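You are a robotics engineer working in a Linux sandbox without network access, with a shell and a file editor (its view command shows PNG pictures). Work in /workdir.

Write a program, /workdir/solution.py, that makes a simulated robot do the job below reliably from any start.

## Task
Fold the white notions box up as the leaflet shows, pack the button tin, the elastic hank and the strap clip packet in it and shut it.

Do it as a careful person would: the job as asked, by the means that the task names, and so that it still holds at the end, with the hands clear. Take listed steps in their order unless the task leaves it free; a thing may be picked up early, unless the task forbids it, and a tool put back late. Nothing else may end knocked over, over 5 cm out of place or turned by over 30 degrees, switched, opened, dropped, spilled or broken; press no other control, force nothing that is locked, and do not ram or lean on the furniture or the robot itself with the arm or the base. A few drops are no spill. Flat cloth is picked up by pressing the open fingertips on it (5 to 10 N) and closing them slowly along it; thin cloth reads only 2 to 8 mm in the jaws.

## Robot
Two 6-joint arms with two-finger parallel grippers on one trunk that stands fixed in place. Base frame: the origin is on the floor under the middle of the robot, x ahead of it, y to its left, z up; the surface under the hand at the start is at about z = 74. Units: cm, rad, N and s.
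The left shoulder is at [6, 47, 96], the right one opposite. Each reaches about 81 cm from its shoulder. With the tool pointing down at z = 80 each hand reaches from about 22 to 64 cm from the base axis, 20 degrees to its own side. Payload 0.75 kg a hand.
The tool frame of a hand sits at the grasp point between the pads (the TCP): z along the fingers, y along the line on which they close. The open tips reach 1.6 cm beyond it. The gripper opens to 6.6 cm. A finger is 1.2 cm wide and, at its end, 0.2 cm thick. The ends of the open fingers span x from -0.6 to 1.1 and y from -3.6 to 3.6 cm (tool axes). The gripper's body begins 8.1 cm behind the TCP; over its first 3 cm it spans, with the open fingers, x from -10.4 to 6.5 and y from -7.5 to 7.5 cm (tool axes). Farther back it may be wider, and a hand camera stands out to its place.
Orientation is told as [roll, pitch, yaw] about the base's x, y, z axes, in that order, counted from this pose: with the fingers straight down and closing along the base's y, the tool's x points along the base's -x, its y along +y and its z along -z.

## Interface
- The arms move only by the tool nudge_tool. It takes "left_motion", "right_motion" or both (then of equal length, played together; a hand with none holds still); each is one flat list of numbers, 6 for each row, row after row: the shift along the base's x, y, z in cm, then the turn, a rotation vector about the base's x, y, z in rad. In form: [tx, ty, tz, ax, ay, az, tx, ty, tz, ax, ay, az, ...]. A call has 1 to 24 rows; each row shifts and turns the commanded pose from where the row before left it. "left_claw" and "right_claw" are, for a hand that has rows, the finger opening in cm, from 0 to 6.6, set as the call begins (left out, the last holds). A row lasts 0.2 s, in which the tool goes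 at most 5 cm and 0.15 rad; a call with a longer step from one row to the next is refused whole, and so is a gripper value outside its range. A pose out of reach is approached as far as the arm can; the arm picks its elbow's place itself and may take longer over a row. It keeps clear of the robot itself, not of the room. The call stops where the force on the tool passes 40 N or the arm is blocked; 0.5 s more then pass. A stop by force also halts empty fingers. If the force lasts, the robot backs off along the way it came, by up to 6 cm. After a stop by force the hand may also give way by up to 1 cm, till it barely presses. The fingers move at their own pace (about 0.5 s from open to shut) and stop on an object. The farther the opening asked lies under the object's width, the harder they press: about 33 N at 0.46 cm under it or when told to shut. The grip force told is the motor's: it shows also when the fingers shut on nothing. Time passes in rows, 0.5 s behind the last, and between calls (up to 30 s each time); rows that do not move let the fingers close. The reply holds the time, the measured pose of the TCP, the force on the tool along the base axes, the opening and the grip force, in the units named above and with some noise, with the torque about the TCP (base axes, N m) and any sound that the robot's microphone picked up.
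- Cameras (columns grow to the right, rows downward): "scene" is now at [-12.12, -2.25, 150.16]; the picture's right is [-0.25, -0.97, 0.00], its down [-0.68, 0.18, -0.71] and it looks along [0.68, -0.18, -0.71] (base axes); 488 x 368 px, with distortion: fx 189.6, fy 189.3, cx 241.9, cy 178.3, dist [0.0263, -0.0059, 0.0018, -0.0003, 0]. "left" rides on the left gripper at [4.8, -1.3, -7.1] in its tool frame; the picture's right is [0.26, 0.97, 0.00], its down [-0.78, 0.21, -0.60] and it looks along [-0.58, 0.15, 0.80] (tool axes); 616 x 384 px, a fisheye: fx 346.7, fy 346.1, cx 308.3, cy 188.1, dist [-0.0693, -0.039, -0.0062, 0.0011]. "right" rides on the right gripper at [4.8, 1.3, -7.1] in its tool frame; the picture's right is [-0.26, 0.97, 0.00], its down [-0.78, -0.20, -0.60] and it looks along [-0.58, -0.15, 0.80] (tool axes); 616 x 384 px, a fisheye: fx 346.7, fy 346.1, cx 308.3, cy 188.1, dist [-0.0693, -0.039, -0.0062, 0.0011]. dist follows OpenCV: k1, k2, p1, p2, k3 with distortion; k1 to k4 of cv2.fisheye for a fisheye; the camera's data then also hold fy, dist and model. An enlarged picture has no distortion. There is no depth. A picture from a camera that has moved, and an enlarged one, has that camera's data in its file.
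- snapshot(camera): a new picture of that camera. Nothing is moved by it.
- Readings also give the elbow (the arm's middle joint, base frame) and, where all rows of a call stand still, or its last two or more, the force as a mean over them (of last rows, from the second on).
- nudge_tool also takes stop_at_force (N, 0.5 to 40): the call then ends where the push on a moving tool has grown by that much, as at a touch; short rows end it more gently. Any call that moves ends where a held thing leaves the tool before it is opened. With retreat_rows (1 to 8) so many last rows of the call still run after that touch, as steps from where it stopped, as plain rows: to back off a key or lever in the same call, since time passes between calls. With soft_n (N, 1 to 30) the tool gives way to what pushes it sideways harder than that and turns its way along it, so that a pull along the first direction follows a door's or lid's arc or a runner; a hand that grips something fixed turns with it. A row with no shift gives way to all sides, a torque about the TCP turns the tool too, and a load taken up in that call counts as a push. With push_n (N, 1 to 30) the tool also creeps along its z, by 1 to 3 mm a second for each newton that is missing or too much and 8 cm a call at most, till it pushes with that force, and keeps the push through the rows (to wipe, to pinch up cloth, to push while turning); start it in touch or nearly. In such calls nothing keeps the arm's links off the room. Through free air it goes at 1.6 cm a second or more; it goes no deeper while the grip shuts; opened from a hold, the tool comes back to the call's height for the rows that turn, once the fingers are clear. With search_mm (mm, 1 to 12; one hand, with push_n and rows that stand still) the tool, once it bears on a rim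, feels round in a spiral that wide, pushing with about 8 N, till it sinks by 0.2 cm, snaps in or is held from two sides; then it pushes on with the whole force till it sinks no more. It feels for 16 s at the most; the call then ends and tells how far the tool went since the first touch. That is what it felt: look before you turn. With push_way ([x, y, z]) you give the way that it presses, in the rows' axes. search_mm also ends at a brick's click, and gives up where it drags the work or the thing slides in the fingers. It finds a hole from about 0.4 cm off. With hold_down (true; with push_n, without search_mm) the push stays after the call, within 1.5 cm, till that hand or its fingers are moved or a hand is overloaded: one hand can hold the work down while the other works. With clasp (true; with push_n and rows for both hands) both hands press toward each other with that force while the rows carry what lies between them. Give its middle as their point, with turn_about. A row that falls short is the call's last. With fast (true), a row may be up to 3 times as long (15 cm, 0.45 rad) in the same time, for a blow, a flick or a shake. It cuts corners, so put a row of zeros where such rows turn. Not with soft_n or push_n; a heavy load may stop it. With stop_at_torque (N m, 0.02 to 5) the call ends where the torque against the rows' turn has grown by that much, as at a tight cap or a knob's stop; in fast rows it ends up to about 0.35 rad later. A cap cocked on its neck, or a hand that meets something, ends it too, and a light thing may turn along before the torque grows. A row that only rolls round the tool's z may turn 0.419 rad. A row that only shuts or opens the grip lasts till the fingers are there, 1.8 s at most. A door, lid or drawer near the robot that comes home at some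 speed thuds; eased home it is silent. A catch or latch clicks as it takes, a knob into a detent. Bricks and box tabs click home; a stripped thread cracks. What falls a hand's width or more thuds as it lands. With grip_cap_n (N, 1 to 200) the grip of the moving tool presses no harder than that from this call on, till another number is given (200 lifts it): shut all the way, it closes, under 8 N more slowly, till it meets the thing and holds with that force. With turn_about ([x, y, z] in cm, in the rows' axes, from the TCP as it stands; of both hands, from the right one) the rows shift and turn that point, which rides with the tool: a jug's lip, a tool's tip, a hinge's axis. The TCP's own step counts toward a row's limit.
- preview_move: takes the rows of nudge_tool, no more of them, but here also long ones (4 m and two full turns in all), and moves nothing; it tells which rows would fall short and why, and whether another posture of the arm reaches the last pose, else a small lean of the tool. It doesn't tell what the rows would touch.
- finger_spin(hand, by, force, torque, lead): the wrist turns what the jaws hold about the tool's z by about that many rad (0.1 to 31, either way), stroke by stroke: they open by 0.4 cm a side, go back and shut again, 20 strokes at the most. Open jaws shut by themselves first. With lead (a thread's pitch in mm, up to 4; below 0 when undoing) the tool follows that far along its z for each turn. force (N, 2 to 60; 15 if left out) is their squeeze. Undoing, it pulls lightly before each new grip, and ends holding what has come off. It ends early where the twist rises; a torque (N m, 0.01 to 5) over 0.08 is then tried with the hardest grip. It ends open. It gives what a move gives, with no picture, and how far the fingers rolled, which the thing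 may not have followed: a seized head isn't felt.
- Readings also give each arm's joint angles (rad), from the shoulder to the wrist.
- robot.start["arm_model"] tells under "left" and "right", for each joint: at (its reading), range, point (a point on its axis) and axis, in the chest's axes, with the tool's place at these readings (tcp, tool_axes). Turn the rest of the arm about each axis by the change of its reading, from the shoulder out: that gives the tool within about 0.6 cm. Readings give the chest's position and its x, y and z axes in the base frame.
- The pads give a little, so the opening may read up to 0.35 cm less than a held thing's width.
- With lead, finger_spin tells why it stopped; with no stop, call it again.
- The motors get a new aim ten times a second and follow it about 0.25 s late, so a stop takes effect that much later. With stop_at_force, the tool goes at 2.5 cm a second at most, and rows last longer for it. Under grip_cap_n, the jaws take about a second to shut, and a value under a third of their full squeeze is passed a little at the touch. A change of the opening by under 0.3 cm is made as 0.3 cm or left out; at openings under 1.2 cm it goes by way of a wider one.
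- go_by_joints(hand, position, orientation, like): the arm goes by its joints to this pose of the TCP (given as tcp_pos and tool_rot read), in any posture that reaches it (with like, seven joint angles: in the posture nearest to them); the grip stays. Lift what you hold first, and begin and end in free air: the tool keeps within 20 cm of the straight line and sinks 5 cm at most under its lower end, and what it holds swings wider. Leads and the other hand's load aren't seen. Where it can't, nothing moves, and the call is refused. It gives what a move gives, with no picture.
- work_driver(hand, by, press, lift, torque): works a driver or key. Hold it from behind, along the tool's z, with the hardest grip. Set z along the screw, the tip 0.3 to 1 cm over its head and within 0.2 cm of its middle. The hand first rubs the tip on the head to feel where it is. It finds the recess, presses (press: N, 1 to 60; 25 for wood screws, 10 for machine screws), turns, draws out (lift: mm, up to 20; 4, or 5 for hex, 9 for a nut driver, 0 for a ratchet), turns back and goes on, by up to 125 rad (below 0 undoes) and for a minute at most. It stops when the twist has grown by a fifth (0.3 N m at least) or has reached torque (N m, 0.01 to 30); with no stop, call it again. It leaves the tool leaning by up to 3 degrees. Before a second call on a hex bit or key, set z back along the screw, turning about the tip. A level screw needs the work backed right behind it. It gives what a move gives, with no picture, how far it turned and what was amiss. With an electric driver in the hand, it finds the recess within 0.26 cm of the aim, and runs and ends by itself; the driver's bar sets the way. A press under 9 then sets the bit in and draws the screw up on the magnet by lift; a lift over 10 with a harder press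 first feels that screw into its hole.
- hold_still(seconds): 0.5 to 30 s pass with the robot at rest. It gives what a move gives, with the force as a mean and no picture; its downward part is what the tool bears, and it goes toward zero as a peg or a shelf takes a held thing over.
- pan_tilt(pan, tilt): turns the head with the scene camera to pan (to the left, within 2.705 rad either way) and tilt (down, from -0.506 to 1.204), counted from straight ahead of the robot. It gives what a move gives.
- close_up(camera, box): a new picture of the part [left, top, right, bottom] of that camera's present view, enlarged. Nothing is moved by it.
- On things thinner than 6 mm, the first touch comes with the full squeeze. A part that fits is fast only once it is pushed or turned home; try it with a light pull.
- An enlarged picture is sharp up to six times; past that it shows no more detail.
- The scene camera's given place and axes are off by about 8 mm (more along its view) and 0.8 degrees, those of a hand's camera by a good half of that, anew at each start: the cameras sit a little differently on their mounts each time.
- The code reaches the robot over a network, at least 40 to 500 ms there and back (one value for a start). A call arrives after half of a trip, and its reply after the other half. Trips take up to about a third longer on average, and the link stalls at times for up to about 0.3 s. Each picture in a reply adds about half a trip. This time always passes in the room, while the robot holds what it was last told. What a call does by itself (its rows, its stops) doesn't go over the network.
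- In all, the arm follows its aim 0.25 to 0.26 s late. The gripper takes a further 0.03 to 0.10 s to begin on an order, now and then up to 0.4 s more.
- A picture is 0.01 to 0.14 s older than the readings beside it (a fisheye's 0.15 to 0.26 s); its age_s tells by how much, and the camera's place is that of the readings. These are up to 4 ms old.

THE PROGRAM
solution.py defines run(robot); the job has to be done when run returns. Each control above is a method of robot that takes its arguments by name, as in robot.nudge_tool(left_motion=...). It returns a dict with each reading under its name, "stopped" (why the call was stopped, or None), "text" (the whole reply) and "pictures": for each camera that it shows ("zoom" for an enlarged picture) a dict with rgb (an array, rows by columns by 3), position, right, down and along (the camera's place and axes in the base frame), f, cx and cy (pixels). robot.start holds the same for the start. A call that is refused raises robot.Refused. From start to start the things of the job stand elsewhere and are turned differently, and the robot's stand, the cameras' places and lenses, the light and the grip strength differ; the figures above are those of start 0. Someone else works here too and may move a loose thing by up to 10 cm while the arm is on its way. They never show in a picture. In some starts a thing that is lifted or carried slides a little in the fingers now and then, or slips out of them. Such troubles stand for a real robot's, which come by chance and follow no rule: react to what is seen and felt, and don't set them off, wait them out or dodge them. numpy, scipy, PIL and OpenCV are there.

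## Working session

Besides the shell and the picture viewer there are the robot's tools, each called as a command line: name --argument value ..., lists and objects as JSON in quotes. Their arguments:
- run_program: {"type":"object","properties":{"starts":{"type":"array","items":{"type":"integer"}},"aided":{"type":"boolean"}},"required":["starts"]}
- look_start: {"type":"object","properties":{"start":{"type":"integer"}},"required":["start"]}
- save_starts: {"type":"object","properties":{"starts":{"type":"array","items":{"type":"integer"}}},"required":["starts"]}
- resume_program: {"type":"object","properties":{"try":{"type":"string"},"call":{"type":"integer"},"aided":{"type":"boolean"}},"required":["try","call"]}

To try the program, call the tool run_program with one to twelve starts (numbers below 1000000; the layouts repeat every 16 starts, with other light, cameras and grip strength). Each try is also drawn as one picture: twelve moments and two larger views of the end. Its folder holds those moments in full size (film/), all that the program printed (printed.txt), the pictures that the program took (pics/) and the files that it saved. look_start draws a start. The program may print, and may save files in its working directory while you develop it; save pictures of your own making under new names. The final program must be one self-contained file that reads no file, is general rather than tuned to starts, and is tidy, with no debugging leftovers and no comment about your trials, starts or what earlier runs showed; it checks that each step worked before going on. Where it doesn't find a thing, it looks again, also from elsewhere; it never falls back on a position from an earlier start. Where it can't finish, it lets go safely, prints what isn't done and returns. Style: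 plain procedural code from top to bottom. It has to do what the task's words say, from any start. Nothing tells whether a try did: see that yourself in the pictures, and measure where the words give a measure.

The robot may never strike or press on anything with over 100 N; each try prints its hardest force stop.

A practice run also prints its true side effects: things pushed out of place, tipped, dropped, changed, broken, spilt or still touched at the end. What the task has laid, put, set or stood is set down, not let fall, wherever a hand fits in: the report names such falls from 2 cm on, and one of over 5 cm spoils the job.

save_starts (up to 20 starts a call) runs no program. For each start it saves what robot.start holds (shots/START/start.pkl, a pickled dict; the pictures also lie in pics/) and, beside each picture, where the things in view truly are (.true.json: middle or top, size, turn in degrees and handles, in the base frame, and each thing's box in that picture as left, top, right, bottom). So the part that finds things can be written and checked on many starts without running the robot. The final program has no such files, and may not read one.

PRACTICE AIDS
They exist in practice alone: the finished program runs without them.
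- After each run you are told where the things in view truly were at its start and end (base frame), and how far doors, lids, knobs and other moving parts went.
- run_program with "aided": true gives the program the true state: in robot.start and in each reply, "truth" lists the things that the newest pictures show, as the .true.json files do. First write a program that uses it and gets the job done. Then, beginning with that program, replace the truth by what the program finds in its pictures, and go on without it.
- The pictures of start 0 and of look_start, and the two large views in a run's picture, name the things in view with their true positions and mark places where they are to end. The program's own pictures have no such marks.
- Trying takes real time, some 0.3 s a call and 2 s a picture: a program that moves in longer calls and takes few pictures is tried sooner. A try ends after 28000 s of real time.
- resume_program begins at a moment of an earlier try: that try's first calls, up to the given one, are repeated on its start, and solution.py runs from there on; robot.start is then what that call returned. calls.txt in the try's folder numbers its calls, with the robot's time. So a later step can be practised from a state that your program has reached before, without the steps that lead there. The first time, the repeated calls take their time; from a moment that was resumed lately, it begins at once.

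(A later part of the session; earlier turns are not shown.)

```bash
cd /workdir; cat src/f_crease.py src/g_ears.py src/h_front.py
```

```text
# ---------------------------------------------------------------- holding the card down

PRESS = 20.0


def on_panel(name, point, angles=None):
    """Where a point of the flat blank, given with its height over the card's middle, is, or is at other fold angles."""
    folds = np.radians([(angles or {}).get(n, fold(n)) for n in NAMES])
    Rs, ts = panel_frames(S.x[PLACE], folds)
    return Rs[NAMES.index(name)] @ np.asarray(point, float) + ts[NAMES.index(name)]


def hold_down(hand, spot):
    """Press the shut fingertips on a spot of the card that lies on the table, leaning clear of the other hand."""
    pose = box_pose([*spot, 0.45], [0, -0.7 * SIGN[hand], -1], [0, 1, 0])
    go(hand, raised(pose, 1.5), 0.0)
    settle(hand, raised(pose, 1.5), 0.3)
    glide(hand, [pose], 0.7)
    glide(hand, [pose] * 4, push=-PRESS * UP)
    if S.holder:
        let_up()
    S.holder = hand


def keep_holding():
    """Bring the holding hand's press back; a stop of the other hand takes it away."""
    if S.holder and not S.arm[S.holder].push.any():
        glide(S.holder, [pose_aimed(S.holder)] * 4, push=-PRESS * UP)


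def let_up():
    hand, S.holder = S.holder, None
    glide(hand, [pose_aimed(hand)] * 3 + [raised(pose_aimed(hand), 3.0)], 1.5, push=0)
    in_free_air(hand)
    park(hand)


# ---------------------------------------------------------------- folding a panel up

KEPT = 0.6


def crease_job(hand, name, at, reach, closing, pitch=0.0, base=0.0):
    """The hand meets the crease at this point, closing this way and pitched so; the edge lies that far out.

    The front wall has the inner wall standing off it at an angle; its own length is then the base.
    """
    return SimpleNamespace(hand=hand, name=name, at=np.array(at), reach=reach, closing=closing, pitch=pitch, base=base)


def section(job):
    """Where the hand meets a crease, on the table, and the level way out across it."""
    return at_box([*job.at, 0]), box_axes() @ np.r_[PANELS[job.name][2], 0.0]


def ray(angle):
    return np.array([np.cos(np.radians(angle)), np.sin(np.radians(angle))])


def slope(job, angle):
    """How steeply the card stands at its edge when it is pushed to this angle of the crease."""
    bent = fold('wall top') + fold('inner wall') + np.clip(2.5 * (angle - fold(job.name)), 0, 18)
    return angle + bent * (job.base > 0)


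def on_face(job, angle, from_edge=0.0):
    """A point on the card's outer face in the section across its crease: outwards, and up from the table."""
    steep = slope(job, angle)
    return np.array([0, HALF]) + job.base * ray(angle) + (job.reach - from_edge) * ray(steep) + HALF * ray(steep - 90)


def finger_corner(job, width=OPEN):
    """The lowest corner of the outer finger's pad, in the tool frame."""
    side = np.sign(np.dot(job.closing, PANELS[job.name][2]))
    return np.array([TIP[0] - 0.5 * np.sign(job.pitch), side * width / 2, TIP[2]])


def finger_pose(job, place, roll=-8.0, width=OPEN):
    """The pose with the outer fingertip at a place of the section and the hand rolled inwards about the crease."""
    point, out = section(job)
    R = tool_axes(-UP, box_axes() @ np.r_[job.closing, 0.0]) @ turn([0, np.radians(job.pitch), 0])
    R = turn(np.cross(out, UP) * np.radians(roll)) @ R
    return point + place[0] * out + place[1] * UP - R @ finger_corner(job, width), R


def finger_place(job):
    """Where in the section the outer fingertip is."""
    point, out = section(job)
    off = tip_now(job.hand, finger_corner(job, opening(job.hand))) - point
    return np.array([off @ out, off[2]])


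def come_down(hand, pose):
    """Bring the open hand from over a pose to just above it."""
    glide(hand, [raised(pose, max(1.0, pose_aimed(hand)[0][2] - pose[0][2])), raised(pose, 1.0)], 1.5, OPEN)
    in_free_air(hand)
    settle(hand, raised(pose, 1.0))


def pinch_edge_up(job):
    """Pinch a flat panel's edge against a fingertip that is pressed on the card, and roll the hand to lift it."""
    hand, span = job.hand, OPEN - 0.5
    inner = np.array([job.reach - span, 2 * HALF])

    def pose(roll, width):
        return finger_pose(job, inner + width * ray(roll), roll, width)

    come_down(hand, pose(-2.6, OPEN))
    glide(hand, [pose(-2.6, OPEN)], 0.6)
    stopped = glide(hand, [pose(-2.6, OPEN)] * 3, push=-18 * UP)
    trace(job, 'down')
    stopped = stopped or glide(hand, [pose(-2.6, span)] * 2 + [pose(roll, span) for roll in (-2.2, -1.8)], 1.0,
                               span - 0.8, grip_cap_n=10)
    trace(job, 'touched')
    span = opening(hand)
    inner[0] = finger_place(job)[0] - span
    press = 18 + np.clip(22 - S.reading[hand + '_force'][2], 0, 14)
    stopped = stopped or glide(hand, [pose(-1.5, span)] * 3, push=-press * UP)
    trace(job, f'press {press}')
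    stopped = stopped or glide(hand, [pose(roll, span) for roll in (-1, 0, 1)], 1.0, span - 1.4, grip_cap_n=17)
    trace(job, 'pinched')
    for part in np.array_split(np.arange(3, 28, 3), 3 if D.peek else 1):
        stopped = stopped or glide(hand, [pose(roll, span - roll / 60) for roll in part], 3.0)
        trace(job, f'roll {part[-1]}')
    glide(hand, [pose_aimed(hand)], 3.0, OPEN, 0)
    glide(hand, [raised(pose(10, OPEN), 1.0), raised(pose(-8, OPEN), 6.5)], 2.0)
    in_free_air(hand)


def play(job, steps):
    """Play steps of the section, each a place of the outer fingertip, its push and the hand's roll."""
    out = section(job)[1]
    return follow(job.hand, [(finger_pose(job, place, roll), force[0] * out + force[1] * UP) for place, force, roll in steps])


def meet_edge(job, place, force, roll):
    """Come down outside the card's edge and push against it."""
    hand, outside, down = job.hand, place + [0.6, 0], np.array([0, -5.0 * (place[1] < 0.1)])
    come_down(hand, finger_pose(job, outside, roll))
    return play(job, [(outside + [0, 0.5], 0 * down, roll)] + [(outside, down, roll)] * 2
                + [(outside + t * (place - outside), down + t * force, roll) for t in (0.3, 0.6, 1, 1)])


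def leave_edge(job):
    outside = finger_place(job) + [1.5, 0]
    glide(job.hand, [finger_pose(job, outside), finger_pose(job, [outside[0], max(6.5, outside[1] + 3)])], 1.5, push=0)
    in_free_air(job.hand)


def lift_step(job, angle):
    force = min(angle * 1.8, 25) / job.reach * ray(angle + 90) - 12 * ray(angle)
    return on_face(job, angle), force, min(angle / 2 - 6, 15)


def lift_edge(job):
    """Push a fingertip hard against a flat panel's cut edge and take it up by friction till the crease breaks."""
    stopped = meet_edge(job, *lift_step(job, 0))
    trace(job, 'at edge')
    for part in np.array_split(np.r_[0, 1, 2, np.arange(4, 53, 4)], 4 if D.peek else 1):
        stopped = stopped or play(job, [lift_step(job, angle) for angle in part])
        trace(job, f'to {part[-1]} {on_face(job, part[-1])}')
    leave_edge(job)


def sweep_step(job, angle, start):
    """The step for a panel that stood at the start angle and is now at this one.

    The pad first takes the panel's edge along by friction; the fingertip then gets under the panel's face.
    """
    steep, edge = slope(job, angle), on_face(job, angle)
    under = np.interp(steep, [45, 80], [min(1.1, on_face(job, start)[1]), 1.1])
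    share = np.interp(steep, [70, 90], [0, 1])
    place = (1 - share) * (edge - [0, under]) + share * on_face(job, angle, 1.1)
    lever = edge + share * (place - edge)
    torque = np.clip(angle - start, 0, 18 + 0.07 * angle)
    force = torque / (lever @ lever) * np.array([-lever[1], lever[0]]) - np.interp(steep, [20, 80], [8, 1]) * unit(lever)
    return place, force, np.interp(angle, [30, 70], [-8, -22 if job.base else -8])


def sweep(job, goal):
    """Fold a panel to the goal with the outer finger, keep it there till the crease has set, and let it go."""
    start = fold(job.name)
    stopped = meet_edge(job, *sweep_step(job, start, start))
    trace(job, 'at edge')
    angles = np.linspace(start, goal, int((goal - start) * (job.base + job.reach) / 25) + 2)[1:]
    for part in (np.array_split(angles, 5) if D.peek else [angles]):
        stopped = stopped or play(job, [sweep_step(job, angle, start) for angle in part])
        trace(job, f'to {part[-1]:.0f} {sweep_step(job, part[-1], start)[0]}')
    if not stopped:
        note(S.robot.hold_still(seconds=12))
        trace(job, 'held', True)
        play(job, [sweep_step(job, angle, angle) for angle in np.linspace(goal, KEPT * goal - 15, 8)])
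    leave_edge(job)


def inspect(hand, poses, guesses):
    """See some folds, which should be near one of the guesses, from the first of these poses that shows them."""
    loosen(0.5, 2.0)
    for pose in poses:
        glide(hand, [pose], 2.0, OPEN)
        in_free_air(hand)
        if look(hand, guesses):
            return
    raise Trouble(f'the {" and ".join(guesses[0])} is not to be seen')


def look_at_crease(job, *angles):
    poses = [finger_pose(job, place, roll) for place, roll in (([0.5, 6.5], -8), ([3.0, 10.0], 8), ([0.0, 14.0], -12))]
    inspect(job.hand, poses, [{job.name: angle} for angle in angles])


def crease(job, least, goal):
    """Fold a panel so far beyond upright that it springs back to no less than the least angle."""
    go(job.hand, finger_pose(job, [0.5, 6.5]), OPEN)
    look_at_crease(job, fold(job.name))
    for _ in range(9):
        start = fold(job.name)
        if start >= least:
            return
        keep_holding()
        if on_face(job, start)[1] < 0.45:
            pinch_edge_up(job)
            look_at_crease(job, 12, 0, 25)
        else:
            sweep(job, goal)
            for ear in (name for name in NAMES if PANELS[name][0] == job.name):
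                expect(ear, -12, 12)
            look_at_crease(job, KEPT * goal, start, 70, 50, 30, 110)
            if 60 < fold(job.name) < least:
                goal += (least + 3 - fold(job.name)) / KEPT
    raise Trouble(f'the {job.name} does not stay folded')


# ---------------------------------------------------------------- the ears

FORK = 0.9


def ear_pose(hand, name, angle, lead=0.0):
    """The pose with an ear, which stands at this angle, between the fingertips."""
    side, end = np.sign(PANELS[name][1])
    tip = on_panel(name, [9.9 * side, 12.0 * end, lead], {name: angle})
    turned = np.radians(min(5 + 0.8 * angle, 125))
    free_end = box_axes() @ [-side * np.sin(turned), end * np.cos(turned), 0]
    fingers = leaning(hand, tip, 9)[:, 2]
    return tip_pose(tip, tool_axes(fingers, np.cross(fingers, free_end)))


def turn_ear(hand, name, goal):
    """Take an ear loosely between the fingers and turn it inwards, low down, so that its wall doesn't give way."""
    start = fold(name)
    pose = ear_pose(hand, name, start)
    go(hand, raised(pose, 3.6), 3.0, 6.5)
    settle(hand, raised(pose, 3.6), 0.25)
    stopped = glide(hand, [pose], 1.0)
    stopped = stopped or glide(hand, [ear_pose(hand, name, angle, 0.2) for angle in np.linspace(start, goal, 24)], 2.0, FORK)
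    if not stopped:
        note(S.robot.hold_still(seconds=12))
        peek(tag='held')
        glide(hand, [ear_pose(hand, name, angle) for angle in np.linspace(goal, KEPT * goal, 10)], 2.0, 1.8)
    rise(hand, 6.5)


def look_at_ear(hand, name, *angles):
    across = box_axes() @ [*np.sign(PANELS[name][1]) * [-1, 1], 0]
    p, R = ear_pose(hand, name, angles[0])
    poses = [(p + aside * across + height * UP, R) for aside, height in ((2.5, 5), (4.5, 8), (-1, 11))]
    go(hand, poses[0], OPEN, 6.5)
    inspect(hand, poses, [{name: angle} for angle in angles])


def fold_ear(hand, name, least=81, goal=149):
    look_at_ear(hand, name, fold(name))
    for _ in range(5):
        start = fold(name)
        if start >= least:
            return
        keep_holding()
        turn_ear(hand, name, goal)
        look_at_ear(hand, name, 85, start, 60, 35, 105)
        if 60 < fold(name) < least:
            goal = min(165, goal + (least + 4 - fold(name)) / KEPT)
    raise Trouble(f'the {name} does not stay folded')
# ---------------------------------------------------------------- the front wall

FRONT = ('front wall', 'wall top', 'inner wall')
FRONT_LIFT = crease_job('left', 'wall top', (0, 12.95), 4.65, (0, 1))
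FRONT_SWEEP = crease_job('left', 'front wall', (0, 8.65), 4.65, (0, 1), base=4.3)


def look_at_front(*guesses):
    poses = [finger_pose(FRONT_SWEEP, place, roll) for place, roll in (([7, 10], -12), ([10, 12], -25), ([4, 15], -10))]
    go('left', poses[0], OPEN, 10.0)
    inspect('left', poses, [dict(zip(FRONT, angles)) for angles in guesses])


def roll_pose(angles, width, gap=0.0):
    """The pose with the inner fingertip on the inner wall's outer face, for these angles of the three creases."""
    point = on_panel('inner wall', [0, 16.5, -HALF - gap], dict(zip(FRONT, angles)))
    lean = np.radians(np.interp(sum(angles), [200, 260], [20, 0]))
    R = box_axes() @ tool_axes([0, -np.sin(lean), -np.cos(lean)], [0, 1, 0])
    corner = np.array([TIP[0], -width / 2 - np.interp(sum(angles), [150, 200], [0.2, 0]), TIP[2]])
    return point - R @ corner, R


def astride(width, height):
    """The pose with the outer finger against the upright front wall."""
    return box_pose([0, 8.75 - width / 2, height], -UP, [0, 1, 0])


def roll_over():
    """Push the inner wall over the ears with one finger, get the other behind the front wall, and shut them."""
    start = np.array([fold(name) for name in FRONT])
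    pose = roll_pose(start, 4.4, 0.8)
    glide('left', [raised(pose, 4.0)], 2.0, 4.4)
    in_free_air('left')
    settle('left', raised(pose, 4.0), 0.25)
    upright = np.array([90, min(90, start[1] + 14), start[2] + 7])
    way = np.vstack([np.linspace(start, upright, 10), np.linspace(upright, [90, 90, max(28, upright[2])], 14)])
    glide('left', [pose], 1.0)
    glide('left', [roll_pose(angles, 4.4) for angles in way], 1.0)
    glide('left', [astride(3.5, height) for height in (3.4, 2.8, 2.3)], 1.0, 3.5, -9 * UP)
    glide('left', [astride(2.6, height) for height in (1.8, 1.3, 0.9)], 1.0, 2.6, -6 * UP)
    glide('left', [astride(2.6, 0.55)] * 3, 1.0, push=0)
    for _ in range(3):
        glide('left', [astride(1.0, 0.55)] * 10, 1.0, 0.0, grip_cap_n=200)
        show('left', f'g {S.reading["left_grasp_force"]}'); peek((0, 6, 2))
        if opening('left') < 1.1:
            return True
    return False


def seat_tabs():
    """Draw the lightly shut fingers down the double wall, so that the inner wall's tabs click into their slots."""
    clicks = S.clicks
    for cap in (10, 14, 7):
        glide('left', [pose_aimed('left')] * 3, 1.0, 1.5)
        glide('left', [astride(1.0, 2.7)], 1.0)
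        glide('left', [astride(1.0, 2.7)] * 6, 1.0, 0.0, grip_cap_n=cap)
        glide('left', [astride(1.0, 2.7)] * 2 + [astride(1.0, 1.6)], 0.25, push=-(10 + cap) * UP)
        show('left', f'g {S.reading["left_grasp_force"]}'); peek((0, 6, 2))
        glide('left', [pose_now('left')] * 3, 1.0, push=0)
        if S.clicks >= clicks + 2:
            break
    return S.clicks > clicks


def fold_front():
    look_at_front((0, 0, 0))
    for _ in range(9):
        start = tuple(fold(name) for name in FRONT)
        keep_holding()
        if on_face(FRONT_SWEEP, start[0])[1] < 0.45:
            lift_edge(FRONT_LIFT)
            look_at_front((0, 18, 0), (0, 0, 0), (12, 0, 0), (0, 0, 22))
        elif start[0] < 35:
            sweep(FRONT_SWEEP, 92)
            look_at_front((50, 18, 0), (30, 40, 0), start)
        else:
            clicks = S.clicks
            if roll_over():
                seat_tabs()
            glide('left', [pose_aimed('left')] * 3, 1.0, 3.0)
            rise('left', 9.0)
            if S.clicks > clicks:
                for name, angle in zip(FRONT, (89.5, 82, 98)):
                    expect(name, angle, 1)
                return
            look_at_front((50, 55, 55), (50, 55, 30), start)
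    raise Trouble('the tabs of the front wall do not click home')
```

```bash
cd /workdir; cat src/i_items.py src/j_lid.py
```

```text
# ---------------------------------------------------------------- seeing the three things

COMPASS = np.array([ray(angle) for angle in range(0, 360, 15)])
TOPS = np.array([(x, y, TABLE + 1.0) for x in np.arange(18.0, 68.0) for y in np.arange(-62.0, 62.0)])


def slab(length, width, height):
    return np.array(block((-length / 2, 0, length / 2), (-width / 2, width / 2), (0, height)))


def thing(name, body, patch, tint, spot):
    """A thing to pack: its shape, that of its coloured part, tests of log colours for that, and its spot in the box."""
    return SimpleNamespace(name=name, body=body, patch=patch, tint=np.array(tint), spot=spot,
                           width=np.ptp(body[:, 1]), round=len(body) > 12, place=None)


DRUM = np.array([(*2.5 * way, z) for way in COMPASS for z in (0.0, 2.1)])
TIN = thing('button tin', DRUM, DRUM, [(1.0, -1.3, 0.3, -0.2)], (3.7, -3.5))
HANK = thing('elastic hank', slab(7.8, 4.0, 1.8), slab(3.05, 3.95, 1.8), [(0.3, 0.7, -1.0, -0.26), (-1.0, 1.0, 0.0, 0.22)], (-2.2, 3.2))
PACKET = thing('strap clip packet', slab(6.2, 4.2, 2.0), slab(6.2, 4.2, 2.0), [(-1.0, 0.0, 1.0, -0.24)], (-3.1, -3.7))
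THINGS = (TIN, HANK, PACKET)


def level_at(point):
    """The height of what a thing lies on there: the table, or the card that lies on it."""
    spot = in_box([*point[:2], TABLE])[None, :2]
    lying = [name for name in NAMES if all(abs(fold(n)) < 15 for n in ancestors(name))]
    return TABLE + 2 * HALF * any(inside(spot, PANELS[name][3])[0] for name in lying)


def laid(points, place, level=None):
    """Points of a thing that lies at this place (x, y and the direction of its length)."""
    return points @ turn(UP * place[2]).T + [*place[:2], level_at(place) if level is None else level]


def dark_ends(cam, light, place):
    """Whether the hank's black ends show on both sides of its band."""
    points = laid(np.array(block((-2.8, -1.2, 1.2, 2.8), (-1.0, 0.0, 1.0), (1.8,))), place)
    ends = np.median(map_coordinates(light, project(cam, points).T[::-1], order=1, mode='nearest').reshape(4, 3), axis=1)
    return min(ends[1], ends[2]) - max(ends[0], ends[3]) > 0.45


def spot_thing(picture, item):
    """The place at which a thing's outline fits a patch of its colour, and how badly; None if there is no such patch."""
    source = picture['source']
    cam = camera_of(picture, S.x, S.arm[source].slack if source in HANDS else 0.0)[0]
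    logs = np.log(cv2.GaussianBlur(picture['rgb'].astype(np.float32), (0, 0), 0.8) + 8)
    mask = (logs @ item.tint[:, :3].T + item.tint[:, 3] > 0).all(2).astype(np.uint8)
    mask = cv2.morphologyEx(mask, cv2.MORPH_CLOSE, np.ones((5, 5), np.uint8))
    tops = TOPS[in_view(cam, TOPS, 0)]
    pixels, best = project(cam, tops), None
    for contour in cv2.findContours(mask, cv2.RETR_EXTERNAL, cv2.CHAIN_APPROX_SIMPLE)[0] if len(tops) else []:
        reach = (contour[:, 0] @ COMPASS.T).max(0) + 0.5
        away = np.linalg.norm(pixels - (reach @ COMPASS) * 2 / len(COMPASS), axis=1)
        start = tops[away.argmin()]
        scale, level = cam['f'] / np.linalg.norm(start - cam['position']), level_at(start)
        if away.min() > 1.5 * scale or not 2.0 < 2 * reach.mean() / scale < 10.0:
            continue

        def miss(place):
            return ((project(cam, laid(item.patch, place, level)) @ COMPASS.T).max(0) - reach) / scale

        for yaw in [0.0] if item.round else np.radians([0, 45, 90, 135]):
            fit = least_squares(miss, [*start[:2], yaw], loss='soft_l1', f_scale=0.1, max_nfev=25)
            badness = np.abs(fit.fun).mean()
            if badness < (best[1] if best else 0.6) and (item is not HANK or dark_ends(cam, logs[..., 1], fit.x)):
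                best = fit.x, badness
    return best


def see_thing(picture, item):
    """Take a thing's place from a picture; tells whether the picture shows it."""
    found = spot_thing(picture, item)
    if found is None or found[1] > 0.25:
        return False
    place = found[0]
    if item.place is not None:
        place[2] = item.place[2] + (0.0 if item.round else wrap(2 * (place[2] - item.place[2])) / 2)
    item.place = place
    return True


def find_thing(item):
    """Search the table for a thing with the head camera, and if need be with the hands' cameras."""
    side = -1 if item is PACKET else 1
    near = [] if item.place is None else [(*item.place[:2], 18)]
    for x, y, half_width in near + [(42, 34 * side, 26), (40, 0, 26), (42, -34 * side, 26)]:
        if see_thing(take_close(np.array([x, y, TABLE]), half_width), item):
            return
    for hand in HANDS[::side]:
        for x, y in ((28, 36), (26, 50), (28, 14), (36, 26)):
            go(hand, (np.array([x, y * SIGN[hand], 98.0]), tool_axes(-UP, [0, 1, 0])), OPEN)
            if see_thing(take(hand), item):
                return park(hand)
        park(hand)
    raise Trouble(f'the {item.name} is not to be seen')


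# ---------------------------------------------------------------- moving the three things

def grip_pose(place, pitch, lift=0.0):
    """The pose with the fingertips astride a thing at this place, or so high over the table."""
    R = turn(UP * place[2]) @ tool_axes([np.sin(pitch), 0, -np.cos(pitch)], [0, 1, 0])
    return tip_pose(np.r_[place[:2], (TABLE + lift if lift else level_at(place)) + 0.6], R)


def view_pose(place, pitch, height):
    p, R = grip_pose(place, pitch, height)
    return p + 0.35 * height * R[:, 0], R


def carry_poses(start, goal, pitch, lift):
    return [grip_pose(start + t * (goal - start), pitch, lift) for t in (0, 0.5, 1)] + [grip_pose(goal, pitch)]


def plan_carry(item, goal, lift):
    """Choose a hand, its turn round the thing, the goal's turn and a pitch of the fingers that the arm manages well."""
    best = (0.1, None)
    for hand in HANDS:
        for yaw in item.place[2] + np.arange(0, 2 * np.pi, np.pi / (4 if item.round else 1)):
            for swing in wrap(goal[2] - yaw + np.array([0, np.pi])):
                for pitch in (0.0, 0.2, -0.2) if abs(swing) < 2.5 else ():
                    start, end = np.r_[item.place[:2], yaw], np.r_[goal[:2], yaw + swing]
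                    poses = [view_pose(start, pitch, 10), grip_pose(start, pitch)] + carry_poses(start, end, pitch, lift)
                    score = ease(hand, poses) - 0.4 * abs(pitch) - 0.02 * abs(swing)
                    if score > best[0]:
                        best = (score, (hand, yaw, yaw + swing, pitch))
    if best[1] is None:
        raise Trouble(f'the {item.name} lies out of reach')
    return best[1]


def come_over(hand, item, pitch):
    """Bring the open hand down over a thing in stages; tells whether the thing was seen to stay in its place."""
    for height, within in ((10.0, 3.0), (5.0, 0.7)):
        before = item.place.copy()
        go(hand, view_pose(before, pitch, height), OPEN, height)
        if not see_thing(take(hand), item):
            park(hand)
            find_thing(item)
            return False
        if np.linalg.norm((item.place - before) * [1, 1, 5]) > within:
            return False
    return True


def holds(hand, item):
    return abs(opening(hand) - item.width) < 0.7


def carry(item, goal, lift):
    """One try at taking a thing to a goal, at this height over the table. The hand ends looking at where it left it."""
    hand, item.place[2], end_yaw, pitch = plan_carry(item, goal, lift)
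    print('plan', item.name, hand, item.place, end_yaw, pitch)
    if not come_over(hand, item, pitch):
        return
    goal, pose = np.r_[goal[:2], end_yaw], grip_pose(item.place, pitch)
    glide(hand, [raised(pose, 2.5)], 1.5, min(OPEN, item.width + 2.0))
    in_free_air(hand)
    settle(hand, raised(pose, 2.5))
    if not glide(hand, [pose], 0.8):
        glide(hand, [pose] * 7, 1.0, 0.0, grip_cap_n=30)
    show(hand, 'gripped')
    if holds(hand, item):
        *over, down = carry_poses(item.place, goal, pitch, lift)
        stopped = glide(hand, over, 2.0)
        in_free_air(hand)
        show(hand, 'over')
        take(hand)
        item.place[:2] = tip_now(hand)[:2]
        if not stopped and holds(hand, item):
            settle(hand, over[-1])
            glide(hand, [raised(down, 1.0)], 1.0)
            glide(hand, [down] * 2, 0.4)
            show(hand, 'down')
            item.place = goal
    glide(hand, [pose_now(hand)] * 4, 1.0, min(OPEN, item.width + 0.8))
    rise(hand, 7.0)
    go(hand, view_pose(item.place, pitch, 10.0), OPEN, 10.0)
    seen = see_thing(take(hand), item)
    park(hand)
    if not seen:
        find_thing(item)


def spot_in_box(item):
    return np.r_[at_box([*item.spot, 0])[:2], S.x[2]]


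def is_packed(item):
    """Whether a thing lies near its spot and clear of where the wings and the flap come down."""
    points = in_box(laid(item.body, item.place))[:, :2]
    print('packed?', item.name, points.mean(0), np.abs(points).max(0))
    return np.abs(points).max() < 6.7 and np.linalg.norm(points.mean(0) - item.spot) < 1.0


def pack(item):
    find_thing(item)
    for _ in range(7):
        see_box()
        carry(item, spot_in_box(item), 5.8)
        if is_packed(item):
            return
    raise Trouble(f'the {item.name} is not in the box')
# ---------------------------------------------------------------- the lid

LID_END = -29.28
TUCK_WIDTH = 4.6


def fold_wings_and_flap():
    """The wings are to slide in freely; the flap is left springy, as its press on the front wall keeps the lid shut."""
    hold_down('left', (0, -14))
    crease(crease_job('right', 'near wing', (-7.7, -23), 3.45, (1, 0)), 91, 155)
    crease(crease_job('right', 'far wing', (7.7, -23), 3.45, (1, 0)), 91, 150)
    crease(crease_job('right', 'flap', (0, LID_END), 3.32, (0, 1)), 58, 112)


def lid_angles(steep):
    """How the two creases share the lid's turn from the table; the back wall's gives way first."""
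    wall = min(90.0, max(0.6 * steep, steep - 8))
    return {'back wall': wall, 'lid': steep - wall}


def tilted(lean):
    """Tool axes with the fingers leaning by this many degrees from straight down towards the front wall."""
    return box_axes() @ tool_axes([0, np.sin(np.radians(lean)), -np.cos(np.radians(lean))], [0, 1, 0])


def wing_pose(angles):
    """The pose with the near wing between the fingertips."""
    lean = np.radians(np.interp(sum(angles.values()), [0, 80], [-5, 25]))
    R = box_axes() @ tool_axes([0, -np.sin(lean), -np.cos(lean)], [1, 0, 0])
    return tip_pose(on_panel('near wing', [-9.5, -19.5, 0], angles), R)


def raise_back_wall(goal):
    """Lift the lid by a wing, near its crease, so that the back wall is what folds."""
    start = {name: fold(name) for name in ('back wall', 'lid')}
    pose = wing_pose(start)
    go('right', raised(pose, 3.0), 3.0)
    settle('right', raised(pose, 3.0), 0.25)
    glide('right', [pose], 1.0)
    glide('right', [pose] * 6, 1.0, 0.0, grip_cap_n=8)
    show('right', 'pinched'); peek((0, -8, 7), 26)
    way = [(wing_pose(lid_angles(steep)), min(steep / 8, 2.6) * box_axes() @ np.r_[0, ray(90 - steep)])
           for steep in np.linspace(sum(start.values()), goal, 24)]
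    stopped = follow('right', way)
    show('right', 'up'); peek((0, -8, 7), 26)
    if not stopped:
        note(S.robot.hold_still(seconds=12))
        glide('right', [wing_pose({'back wall': steep, 'lid': 0}) for steep in np.linspace(goal, 0.5 * goal, 12)], 2.0, push=0)
    show('right', 'down'); peek((0, -8, 7), 26)
    glide('right', [pose_aimed('right')] * 3, 1.0, 3.0, 0)
    shift('right', box_axes() @ [0, 3, 6], 2.0)
    in_free_air('right')


def push_pose(angles, gap=0.2, back=0.0):
    """The pose with the shut fingertips on the lid's outer face."""
    steep = sum(angles.values())
    from_end = np.interp(steep, [50, 110, 135, 155], [4.0, 8.5, 8.5, 8.0]) - back
    return tip_pose(on_panel('lid', [0, LID_END + from_end, -HALF - gap], angles), tilted(np.interp(steep, [34, 85], [82, 45])))


def swing_lid(goal):
    """Get the right fingertips under the lid and push it over, until the wings are inside the side walls."""
    start = {name: fold(name) for name in ('back wall', 'lid')}
    go('right', push_pose(start, 1.5, 6.5), 0.0, 22.0)
    glide('right', [push_pose(start, 1.2)], 1.5)
    show('right', 'under'); peek((0, -8, 7), 26)
    way = [(push_pose(lid_angles(steep)), 2.5 * box_axes() @ np.r_[0, ray(90 - steep)])
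           for steep in np.linspace(sum(start.values()), goal, 48)]
    for k in range(0, 48, 12):
        stopped = follow('right', way[k:k + 12])
        show('right', 'swing'); peek((0, -4, 7), 26)
    return stopped


def tuck_pose(steep, from_end, tilt=24.0, width=TUCK_WIDTH):
    """The pose with one fingertip on the lid and the other, by the jaws' tilt against the lid, before the flap."""
    R = tilted(180 - steep - tilt)
    return on_panel('lid', [0, LID_END + from_end, -HALF], lid_angles(steep)) - R @ (TIP - [0, width / 2, 0]), R


def back_pose(gap):
    """The pose with the back of the shut fingers against the top of the back wall."""
    return tip_pose(at_box([0, -9.3 - gap, 2.2]), tilted(14))


def tuck_flap(steep):
    """The left hand takes the lid over and pushes the flap in against the right, which backs the box; then down."""
    forward = box_axes() @ [0, 1, 0]
    go('left', raised(tuck_pose(steep, 2.0), 2.0), TUCK_WIDTH, 16.0)
    settle('left', raised(tuck_pose(steep, 2.0), 2.0), 0.25)
    glide('left', [tuck_pose(steep, 2.0), tuck_pose(steep + 3, 2.0)], 0.7, push=-2 * UP)
    show('left', 'on lid'); peek((0, 0, 5), 20)
    shift('right', 2 * UP - 4 * forward, 1.5, push=0)
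    glide('right', [raised(back_pose(3.5), 6.0), back_pose(2.0)], 2.0)
    in_free_air('right')
    glide('left', [tuck_pose(163, 2.2)], 0.5)
    glide('right', [back_pose(0.0)], 0.5)
    show('right', 'backed'); peek((0, 0, 5), 20)
    way = line_path('left', [tuck_pose(163, 4.7)] * 3, 0.25)
    press = np.interp(np.linspace(0, 1, len(way)), [0.4, 0.85], [0, 9])[:, None] * forward
    drive({'left': way, 'right': line_path('right', [back_pose(0.0)], 1.0)}, pushes={'left': -press - 3 * UP, 'right': press})
    show('left', 'tucked'); show('right', 'tucked'); peek((0, 0, 5), 20)
    glide('left', [tuck_pose(172.5, 4.7)] * 2, 0.3)
    show('left', 'down'); peek((0, 0, 5), 20)
    for width, tilt, force in ((5.3, 20, 5), (6.0, 17, 0), (OPEN, 13, 0)):
        drive({'left': line_path('left', [tuck_pose(172.5, 4.7, tilt, width)] * 2, 1.0),
               'right': line_path('right', [back_pose(0.0)], 1.0)},
              {'left': width}, {'left': -force * forward - 3 * UP, 'right': force * forward})
        show('left', 'open'); peek((0, 0, 5), 20)
    shift('right', 2 * UP - 5 * forward, 1.5)
    glide('left', [tuck_pose(180, 4.7, -8, OPEN)], 0.4)
    glide('left', [tuck_pose(180, 4.7, -8, OPEN)] * 6, push=-12 * UP)
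    show('left', 'flush'); peek((0, 0, 5), 20)
    glide('left', [pose_aimed('left')] * 3, push=0)
```

```bash
cd /workdir; cat dev/dbg.py dev/tail.py; for f in e15 e26 e27 e32 e39 e40 e42; do echo "#### $f"; cat dev/$f.py; done; ls runs | tail -5
```

```text
import pickle, time, builtins, traceback
_log=open('log.txt','w')
def print(*a,**k):
    builtins.print(*a,**k,file=_log); _log.flush()
np.set_printoptions(precision=2, suppress=True, linewidth=200)
TN={'far side':'left side','near side':'right side','far front ear':'left front ear','near front ear':'right front ear','far back ear':'left back ear','near back ear':'right back ear','far wing':'left lid wing','near wing':'right lid wing','flap':'lid flap'}
D=SimpleNamespace(truth={},fresh=set(),n=0,calls=0)
_note=note
def note(r):
    D.calls+=1
    if r.get('truth') and r.get('pictures'):
        D.fresh=set()
        for t in r['truth']:
            n=t['name'].replace('white notions box','B'); D.truth[n]=t; D.fresh.add(n)
    if r.get('stopped'): print('   STOP',r['stopped'][:150])
    for l in r.get('text','').split('\n'):
        if l and not l.startswith(('stops so far','left_','right_','time_s','chest','head','left joints','right joints')) and l!='taken' and 'times; it has' not in l and not r.get('stopped'): print('   TEXT',l[:200])
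    return _note(r)
def tfold(n):
    t=D.truth.get('B '+TN.get(n,n)); return t['now'] if t else 0.0
def tplace():
    t=D.truth['B']; return np.array([t['centre'][0],t['centre'][1],wrap(np.radians(t['yaw']-180))])
def ab(n): return ''.join(w[0] for w in n.split()).upper() if ' ' in n else n
AB={n:ab(n) for n in NAMES}; AB['far wing']='fwing'; AB['near wing']='nwing'
def tstr(): return ' '.join(f"{AB[n]}={tfold(n):.0f}{'' if 'B '+TN.get(n,n) in D.fresh else '?'}" for n in NAMES[1:] if abs(tfold(n))>1.5)
def angles(tag=''):
    if 'B' not in D.truth: return
    t=D.truth['B']
    print(f'[{D.calls-1}]',tag,tstr(),'| box',t['centre'][:2],round(np.degrees(tplace()[2])),t['tilt'] or '')
def use_truth(doubt=1.0):
    for n in NAMES[1:]:
        if abs(tfold(n))>1 or abs(fold(n))>1: expect(n,tfold(n),doubt if 'B '+TN.get(n,n) in D.fresh else 6)
def show(h,tag='',pt=TIP):
    p,R=pose_now(h); a=pose_aimed(h)
    print(f"[{D.calls-1}] {tag} {h} tip",in_box(p+R@pt),'off',(p+R@pt-a[0]-a[1]@pt)@box_axes(),'F',np.array(S.reading[h+'_force']).round(0),'w',opening(h))
def overlay(fit,name=None):
    im=fit.picture['rgb'][:,:,::-1].copy()
    if fit.count:
        for u,g in zip(fit.at,fit.good): cv2.circle(im,tuple(u.round().astype(int)),1,(0,0,255) if g else (255,128,0),-1)
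    D.n+=1; cv2.imwrite(f'ov_{D.calls-1:03d}_{name or fit.picture["source"]}.jpg',im)
def report(fit,tag=''):
    overlay(fit)
    if fit.count: print(f'[{D.calls-1}] fit',tag,fit.picture['source'],f'share {fit.share:.2f} n {fit.count} sur {fit.surprise:.1f} place',fit.x[:2],f'{np.degrees(fit.x[2]):.1f}',' '.join(f"{AB[n]}={np.degrees(fit.x[FOLDS][k]):.0f}" for k,n in enumerate(NAMES) if abs(fit.x[FOLDS][k])>.03 and (D.only is None or AB[n] in D.only)))
    else: print('fit failed',tag)
def peek(pt=(0,0,2),half=14,tag=''):
    p=take_close(at_box(pt),half); angles(tag); return p
def dlook(h,reach=12,tag=''):
    p=take(h); use_truth(); f=fit_box(p,S.x,reach); report(f,tag)
    if f.share>.5: accept(f)
    return f
def setup(robot):
    S.robot=robot; note(robot.start); reset_belief(); S.arm={h:load_arm(h) for h in HANDS}
    for h in HANDS: start_from_here(h)
def save_state(name='state'):
    pickle.dump((S.x,S.cov,S.arm,{k:v for k,v in S.__dict__.items() if k not in('robot','reading','x','cov','arm')},D.truth,D.calls),open(f'{name}.pkl','wb'))
def load_state(robot,path):
    S.robot=robot; S.x,S.cov,S.arm,rest,D.truth,D.calls=pickle.load(open(path,'rb')); S.__dict__.update(rest); D.calls-=1; note(robot.start)
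    if not hasattr(S,'holder'): S.holder=None
    for a in S.arm.values():
        if not hasattr(a,'push'): a.push,a.bend=np.zeros(3),np.zeros(6)
def dcalib(robot):
    setup(robot)
    travel({h:(np.array([28,36*s,100.]),tool_axes([0,0,-1],[0,1,0])) for h,s in (('left',1),('right',-1))})
    note(robot.pan_tilt(pan=0.0,tilt=0.9)); take('scene')
    S.x[PLACE]=tplace()
    f=fit_box(take_close(at_box([0,-7,0]),32),S.x,30); report(f); accept(f)
    for h,s in (('left',1),('right',-1)):
        for k,(pt,fi,cl) in enumerate((([-3,4*s-3,10],[.2,-.35*s,-1],[s,.6,0]),([-6,6*s-4,8],[.05,-.1*s,-1],[0,1,0]),([0,4*s-4,8],[.3,-.5*s,-1],[s,-.4,0]))):
            travel({h:box_pose(pt,fi,cl)})
            p=take(h)
            if k==0: S.arm[h].mount=find_mount(h,p); print(S.arm[h].mount[0])
            f=fit_box(p,S.x,40); report(f); accept(f)
        travel({h:box_pose([-6,22*s,18],[0,0,-1],[s,.6,0])})
        print(h,np.degrees(S.x[OFFSET[h]]))

_accept=accept
def accept(fit):
    _accept(fit); report(fit)
    if 'B' in D.truth:
        angles(' true')
_best_fit=best_fit
def best_fit(picture,names=({},),tries=14):
    t=time.process_time(); x=(S.x.copy(),S.cov.copy()); f=_best_fit(picture,names,tries)
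    ok=f.count and all(shows(f,n) for n in names[0])
    if f.share<.78 or not ok:
        print(f'[{D.calls-1}] POOR FIT {picture["source"]} share {f.share:.2f} n {f.count} shows {ok} t {time.process_time()-t:.1f}'); overlay(f,'poor')
    pickle.dump((picture,x,S.arm,names,{n:tfold(n) for n in NAMES[1:]},D.truth.get('B')),open(f'fit_{D.calls-1:03d}.pkl','wb'))
    return f
D.peek=False
def trace(job,tag,pk=False):
    h=job.hand; o='right' if h=='left' else 'left'; point,out=section(job); w=opening(h)
    v=tip_now(h,finger_corner(job,w)*[1,-1,1])-point
    print(f'[{D.calls-1}]',tag,'tip',finger_place(job),f'in ({v@out:.2f},{v[2]:.2f}) w {w} g {S.reading[h+"_grasp_force"]}','F',np.array(S.reading[h+'_force']).round(0),'H',np.array(S.reading[o+'_force']).round(0))
    if pk or D.peek: take_close(section(job)[0],16); angles()
D.only=None
_tstr=tstr
def tstr(): return ' '.join(w for w in _tstr().split() if D.only is None or w.split('=')[0] in D.only)
D.P=12
_run=run
def run(robot):
    try: _run(robot)
    except Exception: print(traceback.format_exc()[-900:])
#### e15
def run(robot):
    setup(robot)
    get_ready()
    for h in HANDS: print(h,np.degrees(S.x[OFFSET[h]]))
    slide_blank(WORK_PLACE)
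    park(*HANDS)
    save_state(); print('saved at',D.calls-1)
#### e26
def run(robot):
    load_state(robot,'/workdir/runs/030_start10/state.pkl')
    global trace
    _t=trace
    trace=lambda job,tag,pk=False: _t(job,tag,pk) if pk else None
    hold_down('right',(0,-4))
    for name,x,goal in (('near side',-8.15,146),('far side',8.15,157)):
        crease(crease_job('left',name,(x,4),4.2,(-1,0),16),86,goal)
    save_state(); print('saved at',D.calls-1)
    for n in ('near front ear','far front ear'): fold_ear('left',n)
    hold_down('left',(0,4))
    for n in ('near back ear','far back ear'): fold_ear('right',n)
    hold_down('right',(0,-4))
    save_state('state2'); print('saved at',D.calls-1)
#### e27
def run(robot):
    load_state(robot,'/workdir/runs/052_start10/state2.pkl')
    global trace
    _t=trace
    trace=lambda job,tag,pk=False: _t(job,tag,pk) if pk else None
    for name,x,goals in (('near side',-8.15,(95,105)),('far side',8.15,(100,110))):
        job=crease_job('left',name,(x,4),4.2,(-1,0),16)
        go(job.hand, finger_pose(job, [0.5, 6.5]), OPEN); look_at_crease(job,fold(job.name))
        for goal in goals:
            sweep(job,goal); look_at_crease(job,88)
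    save_state(); print('saved at',D.calls-1)
#### e32
def run(robot):
    load_state(robot,'/workdir/runs/053_start10/state.pkl')
    global trace
    _t=trace
    trace=lambda job,tag,pk=False: _t(job,tag,pk) if pk else None
    D.only=('FW','WT','IW')
    fold_front()
    save_state(); print('saved at',D.calls-1)
    D.only=('fwing','nwing','flap','lid','BW')
    hold_down('left',(0,-14))
    for job,goal in ((crease_job('right','near wing',(-7.7,-23),3.45,(1,0)),146),(crease_job('right','far wing',(7.7,-23),3.45,(1,0)),155),(crease_job('right','flap',(0,-29.28),3.32,(0,1)),155)):
        crease(job,84,goal)
    save_state('state2'); print('saved at',D.calls-1)
#### e39
def run(robot):
    load_state(robot,'/workdir/runs/058_start10/state.pkl')
    global trace
    _t=trace
    trace=lambda job,tag,pk=False: None
    D.only=('fwing','nwing','flap','lid','BW')
    let_up()
    fold_wings_and_flap()
    save_state('state'); print('saved at',D.calls-1)
    let_up()
    hold_down('left',(0,0))
    raise_back_wall(85)
    peek((0,-8,7),26); use_truth()
    rise('right',22)
    let_up()
    top=box_pose([0,8.45,4.7],[0,-1,-1],[0,1,0])
    go('left',raised(top,1.5),0.0); settle('left',raised(top,1.5)); glide('left',[top],.7); glide('left',[top]*4,push=-PRESS*UP); S.holder='left'
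    save_state('state0'); print('saved at',D.calls-1)
    swing_lid(153)
    S.holder=None
    glide('left',[pose_aimed('left')]*3,push=0)
    shift('left',box_axes()@[0,6,4],1.5); in_free_air('left')
    use_truth(); loosen(.5); print(look((at_box([0,0,4]),18)))
    save_state('state1'); print('saved at',D.calls-1)
    tuck_flap(153)
    park('left','right'); peek((0,0,4),16,'clear')
    note(robot.hold_still(seconds=30)); peek((0,0,4),16,'30 s')
    save_state('state2'); print('saved at',D.calls-1)
#### e40
def run(robot):
    load_state(robot,'/workdir/runs/066_start10/state1.pkl')
    D.only=('fwing','nwing','flap','lid','BW')
    tuck_flap(153)
    park('left','right'); peek((0,0,4),16,'clear')
    note(robot.hold_still(seconds=30)); peek((0,0,4),16,'30 s')
    note(robot.hold_still(seconds=30)); note(robot.hold_still(seconds=30)); peek((0,0,4),16,'90 s')
    save_state('state2'); print('saved at',D.calls-1)
#### e42
def run(robot):
    load_state(robot,'/workdir/runs/066_start10/state.pkl')
    D.only=('lid','BW')
    let_up()
    for item in THINGS:
        pack(item)
        t=D.truth[item.name]; print('   true',item.name,(np.array(t['centre'][:2])-tplace()[:2])@turn(UP*tplace()[2])[:2,:2],t['yaw'],t['centre'][2])
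    peek((0,0,2),14)
    save_state('state'); print('saved at',D.calls-1)
068_start5
068_start6
068_start7
068_start8
069_start10
```

```bash
cd /workdir; grep -v "^\[.*fit" runs/053_start10/log.txt | cut -c1-170 | tail -14; echo; grep -E "true|held" runs/052_start10/log.txt | cut -c1-150 | tail -22
```

```text
[211] held tip [-0.08  3.31] in (-6.61,4.22) w 6.6 g 0.3 F [-9.  5.  4.] H [ 2.  2. 22.]
[212]  FS=82 NS=92 FFE=88 NFE=84 FBE=89 NBE=85 | box [38.2, 3.4] 1 
[216]  true FS=82 NS=92 FFE=88 NFE=84 FBE=89 NBE=85 | box [38.2, 3.3] 1 
[220] held tip [-0.1   3.05] in (-6.64,3.95) w 6.6 g 0.6 F [-9.  7.  5.] H [ 3.  1. 21.]
[221]  FS=82 NS=92 FFE=88 NFE=84 FBE=89 NBE=85 | box [38.3, 3.3] 1 
[225]  true FS=82 NS=92 FFE=88 NFE=84 FBE=89 NBE=85 | box [38.3, 3.3] 1 
[230]  true FS=82 NS=92 FFE=88 NFE=84 FBE=89 NBE=85 | box [38.3, 3.3] 1 
[234] held tip [-0.36  3.23] in (-6.89,4.17) w 6.6 g 0.1 F [ 8. -2. -4.] H [ 1.  0. 23.]
[235]  FS=92 NS=92 FFE=88 NFE=84 FBE=89 NBE=85 | box [38.1, 3.3] 1 
[239]  true FS=88 NS=92 FFE=88 NFE=84 FBE=89 NBE=85 | box [38.1, 3.3] 1 
[243] held tip [-0.64  3.17] in (-7.18,4.11) w 6.6 g 0.2 F [12. -3. -4.] H [-1. -1. 24.]
[244]  FS=92 NS=92 FFE=88 NFE=84 FBE=89 NBE=85 | box [37.6, 3.4] 3 
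[248]  true FS=88 NS=92 FFE=88 NFE=84 FBE=89 NBE=85 | box [37.6, 3.4] 3 
saved at 248

[83]  true NS=93 NFE=-36 NBE=-36 | box [38.5, 3.3] -1 
[87]  true NS=93 NFE=-36 NBE=-36 | box [38.5, 3.3] -1 
[87]  true NS=93 NFE=-36 NBE=-36 | box [38.5, 3.3] -1 
[91]  true NS=93 NFE=-36 NBE=-36 | box [38.5, 3.3] -1 
[102]  true FS=3 NS=93 NFE=-36 NBE=-36 | box [38.5, 3.3] -1 
[114]  true FS=14 NS=93 NFE=-36 NBE=-36 | box [38.3, 3.3] 0 
[118] held tip [-2.37  1.68] in (-8.92,2.51) w 6.6 g 0.1 F [ 4. -0. 15.] H [ 1.  2. 23.]
[123]  true FS=87 NS=93 FFE=-13 NFE=-36 FBE=-13 NBE=-36 | box [38.2, 3.3] 1 
[127]  true FS=87 NS=93 FFE=-13 NFE=-36 FBE=-13 NBE=-36 | box [38.2, 3.3] 1 
[134] held FS=87 NS=81 FFE=-13 NFE=141 FBE=-13 NBE=-36 | box [38.2, 3.3] 1 
[139]  true FS=87 NS=81 FFE=-13 NFE=84 FBE=-13 NBE=-36 | box [38.2, 3.3] 1 
[141]  true FS=87 NS=81 FFE=-13 NFE=84 FBE=-13 NBE=-36 | box [38.2, 3.3] 1 
[143]  true FS=87 NS=81 FFE=-13 NFE=84 FBE=-13 NBE=-36 | box [38.2, 3.3] 1 
[146]  true FS=87 NS=81 FFE=-13 NFE=84 FBE=-13 NBE=-36 | box [38.2, 3.3] 1 
[152] held FS=86 NS=81 FFE=147 NFE=84 FBE=-13 NBE=-35 | box [38.2, 3.3] 0 
[157]  true FS=82 NS=81 FFE=88 NFE=84 FBE=-13 NBE=-35 | box [38.2, 3.3] 0 
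[168]  true FS=82 NS=81 FFE=88 NFE=84 FBE=-13? NBE=-35 | box [38.2, 3.3] 0 
[175] held FS=82 NS=84 FFE=88 NFE=84 FBE=-13 NBE=143 | box [38.2, 3.4] 0 
[180]  true FS=82 NS=82 FFE=88 NFE=84 FBE=-13 NBE=85 | box [38.2, 3.4] 0 
[183]  true FS=82 NS=82 FFE=88 NFE=84 FBE=-13 NBE=85? | box [38.2, 3.4] 0 
[189] held FS=86 NS=82 FFE=88 NFE=84 FBE=149 NBE=85 | box [38.2, 3.4] 1 
[194]  true FS=82 NS=82 FFE=88 NFE=84 FBE=89 NBE=85 | box [38.3, 3.4] 1 
```

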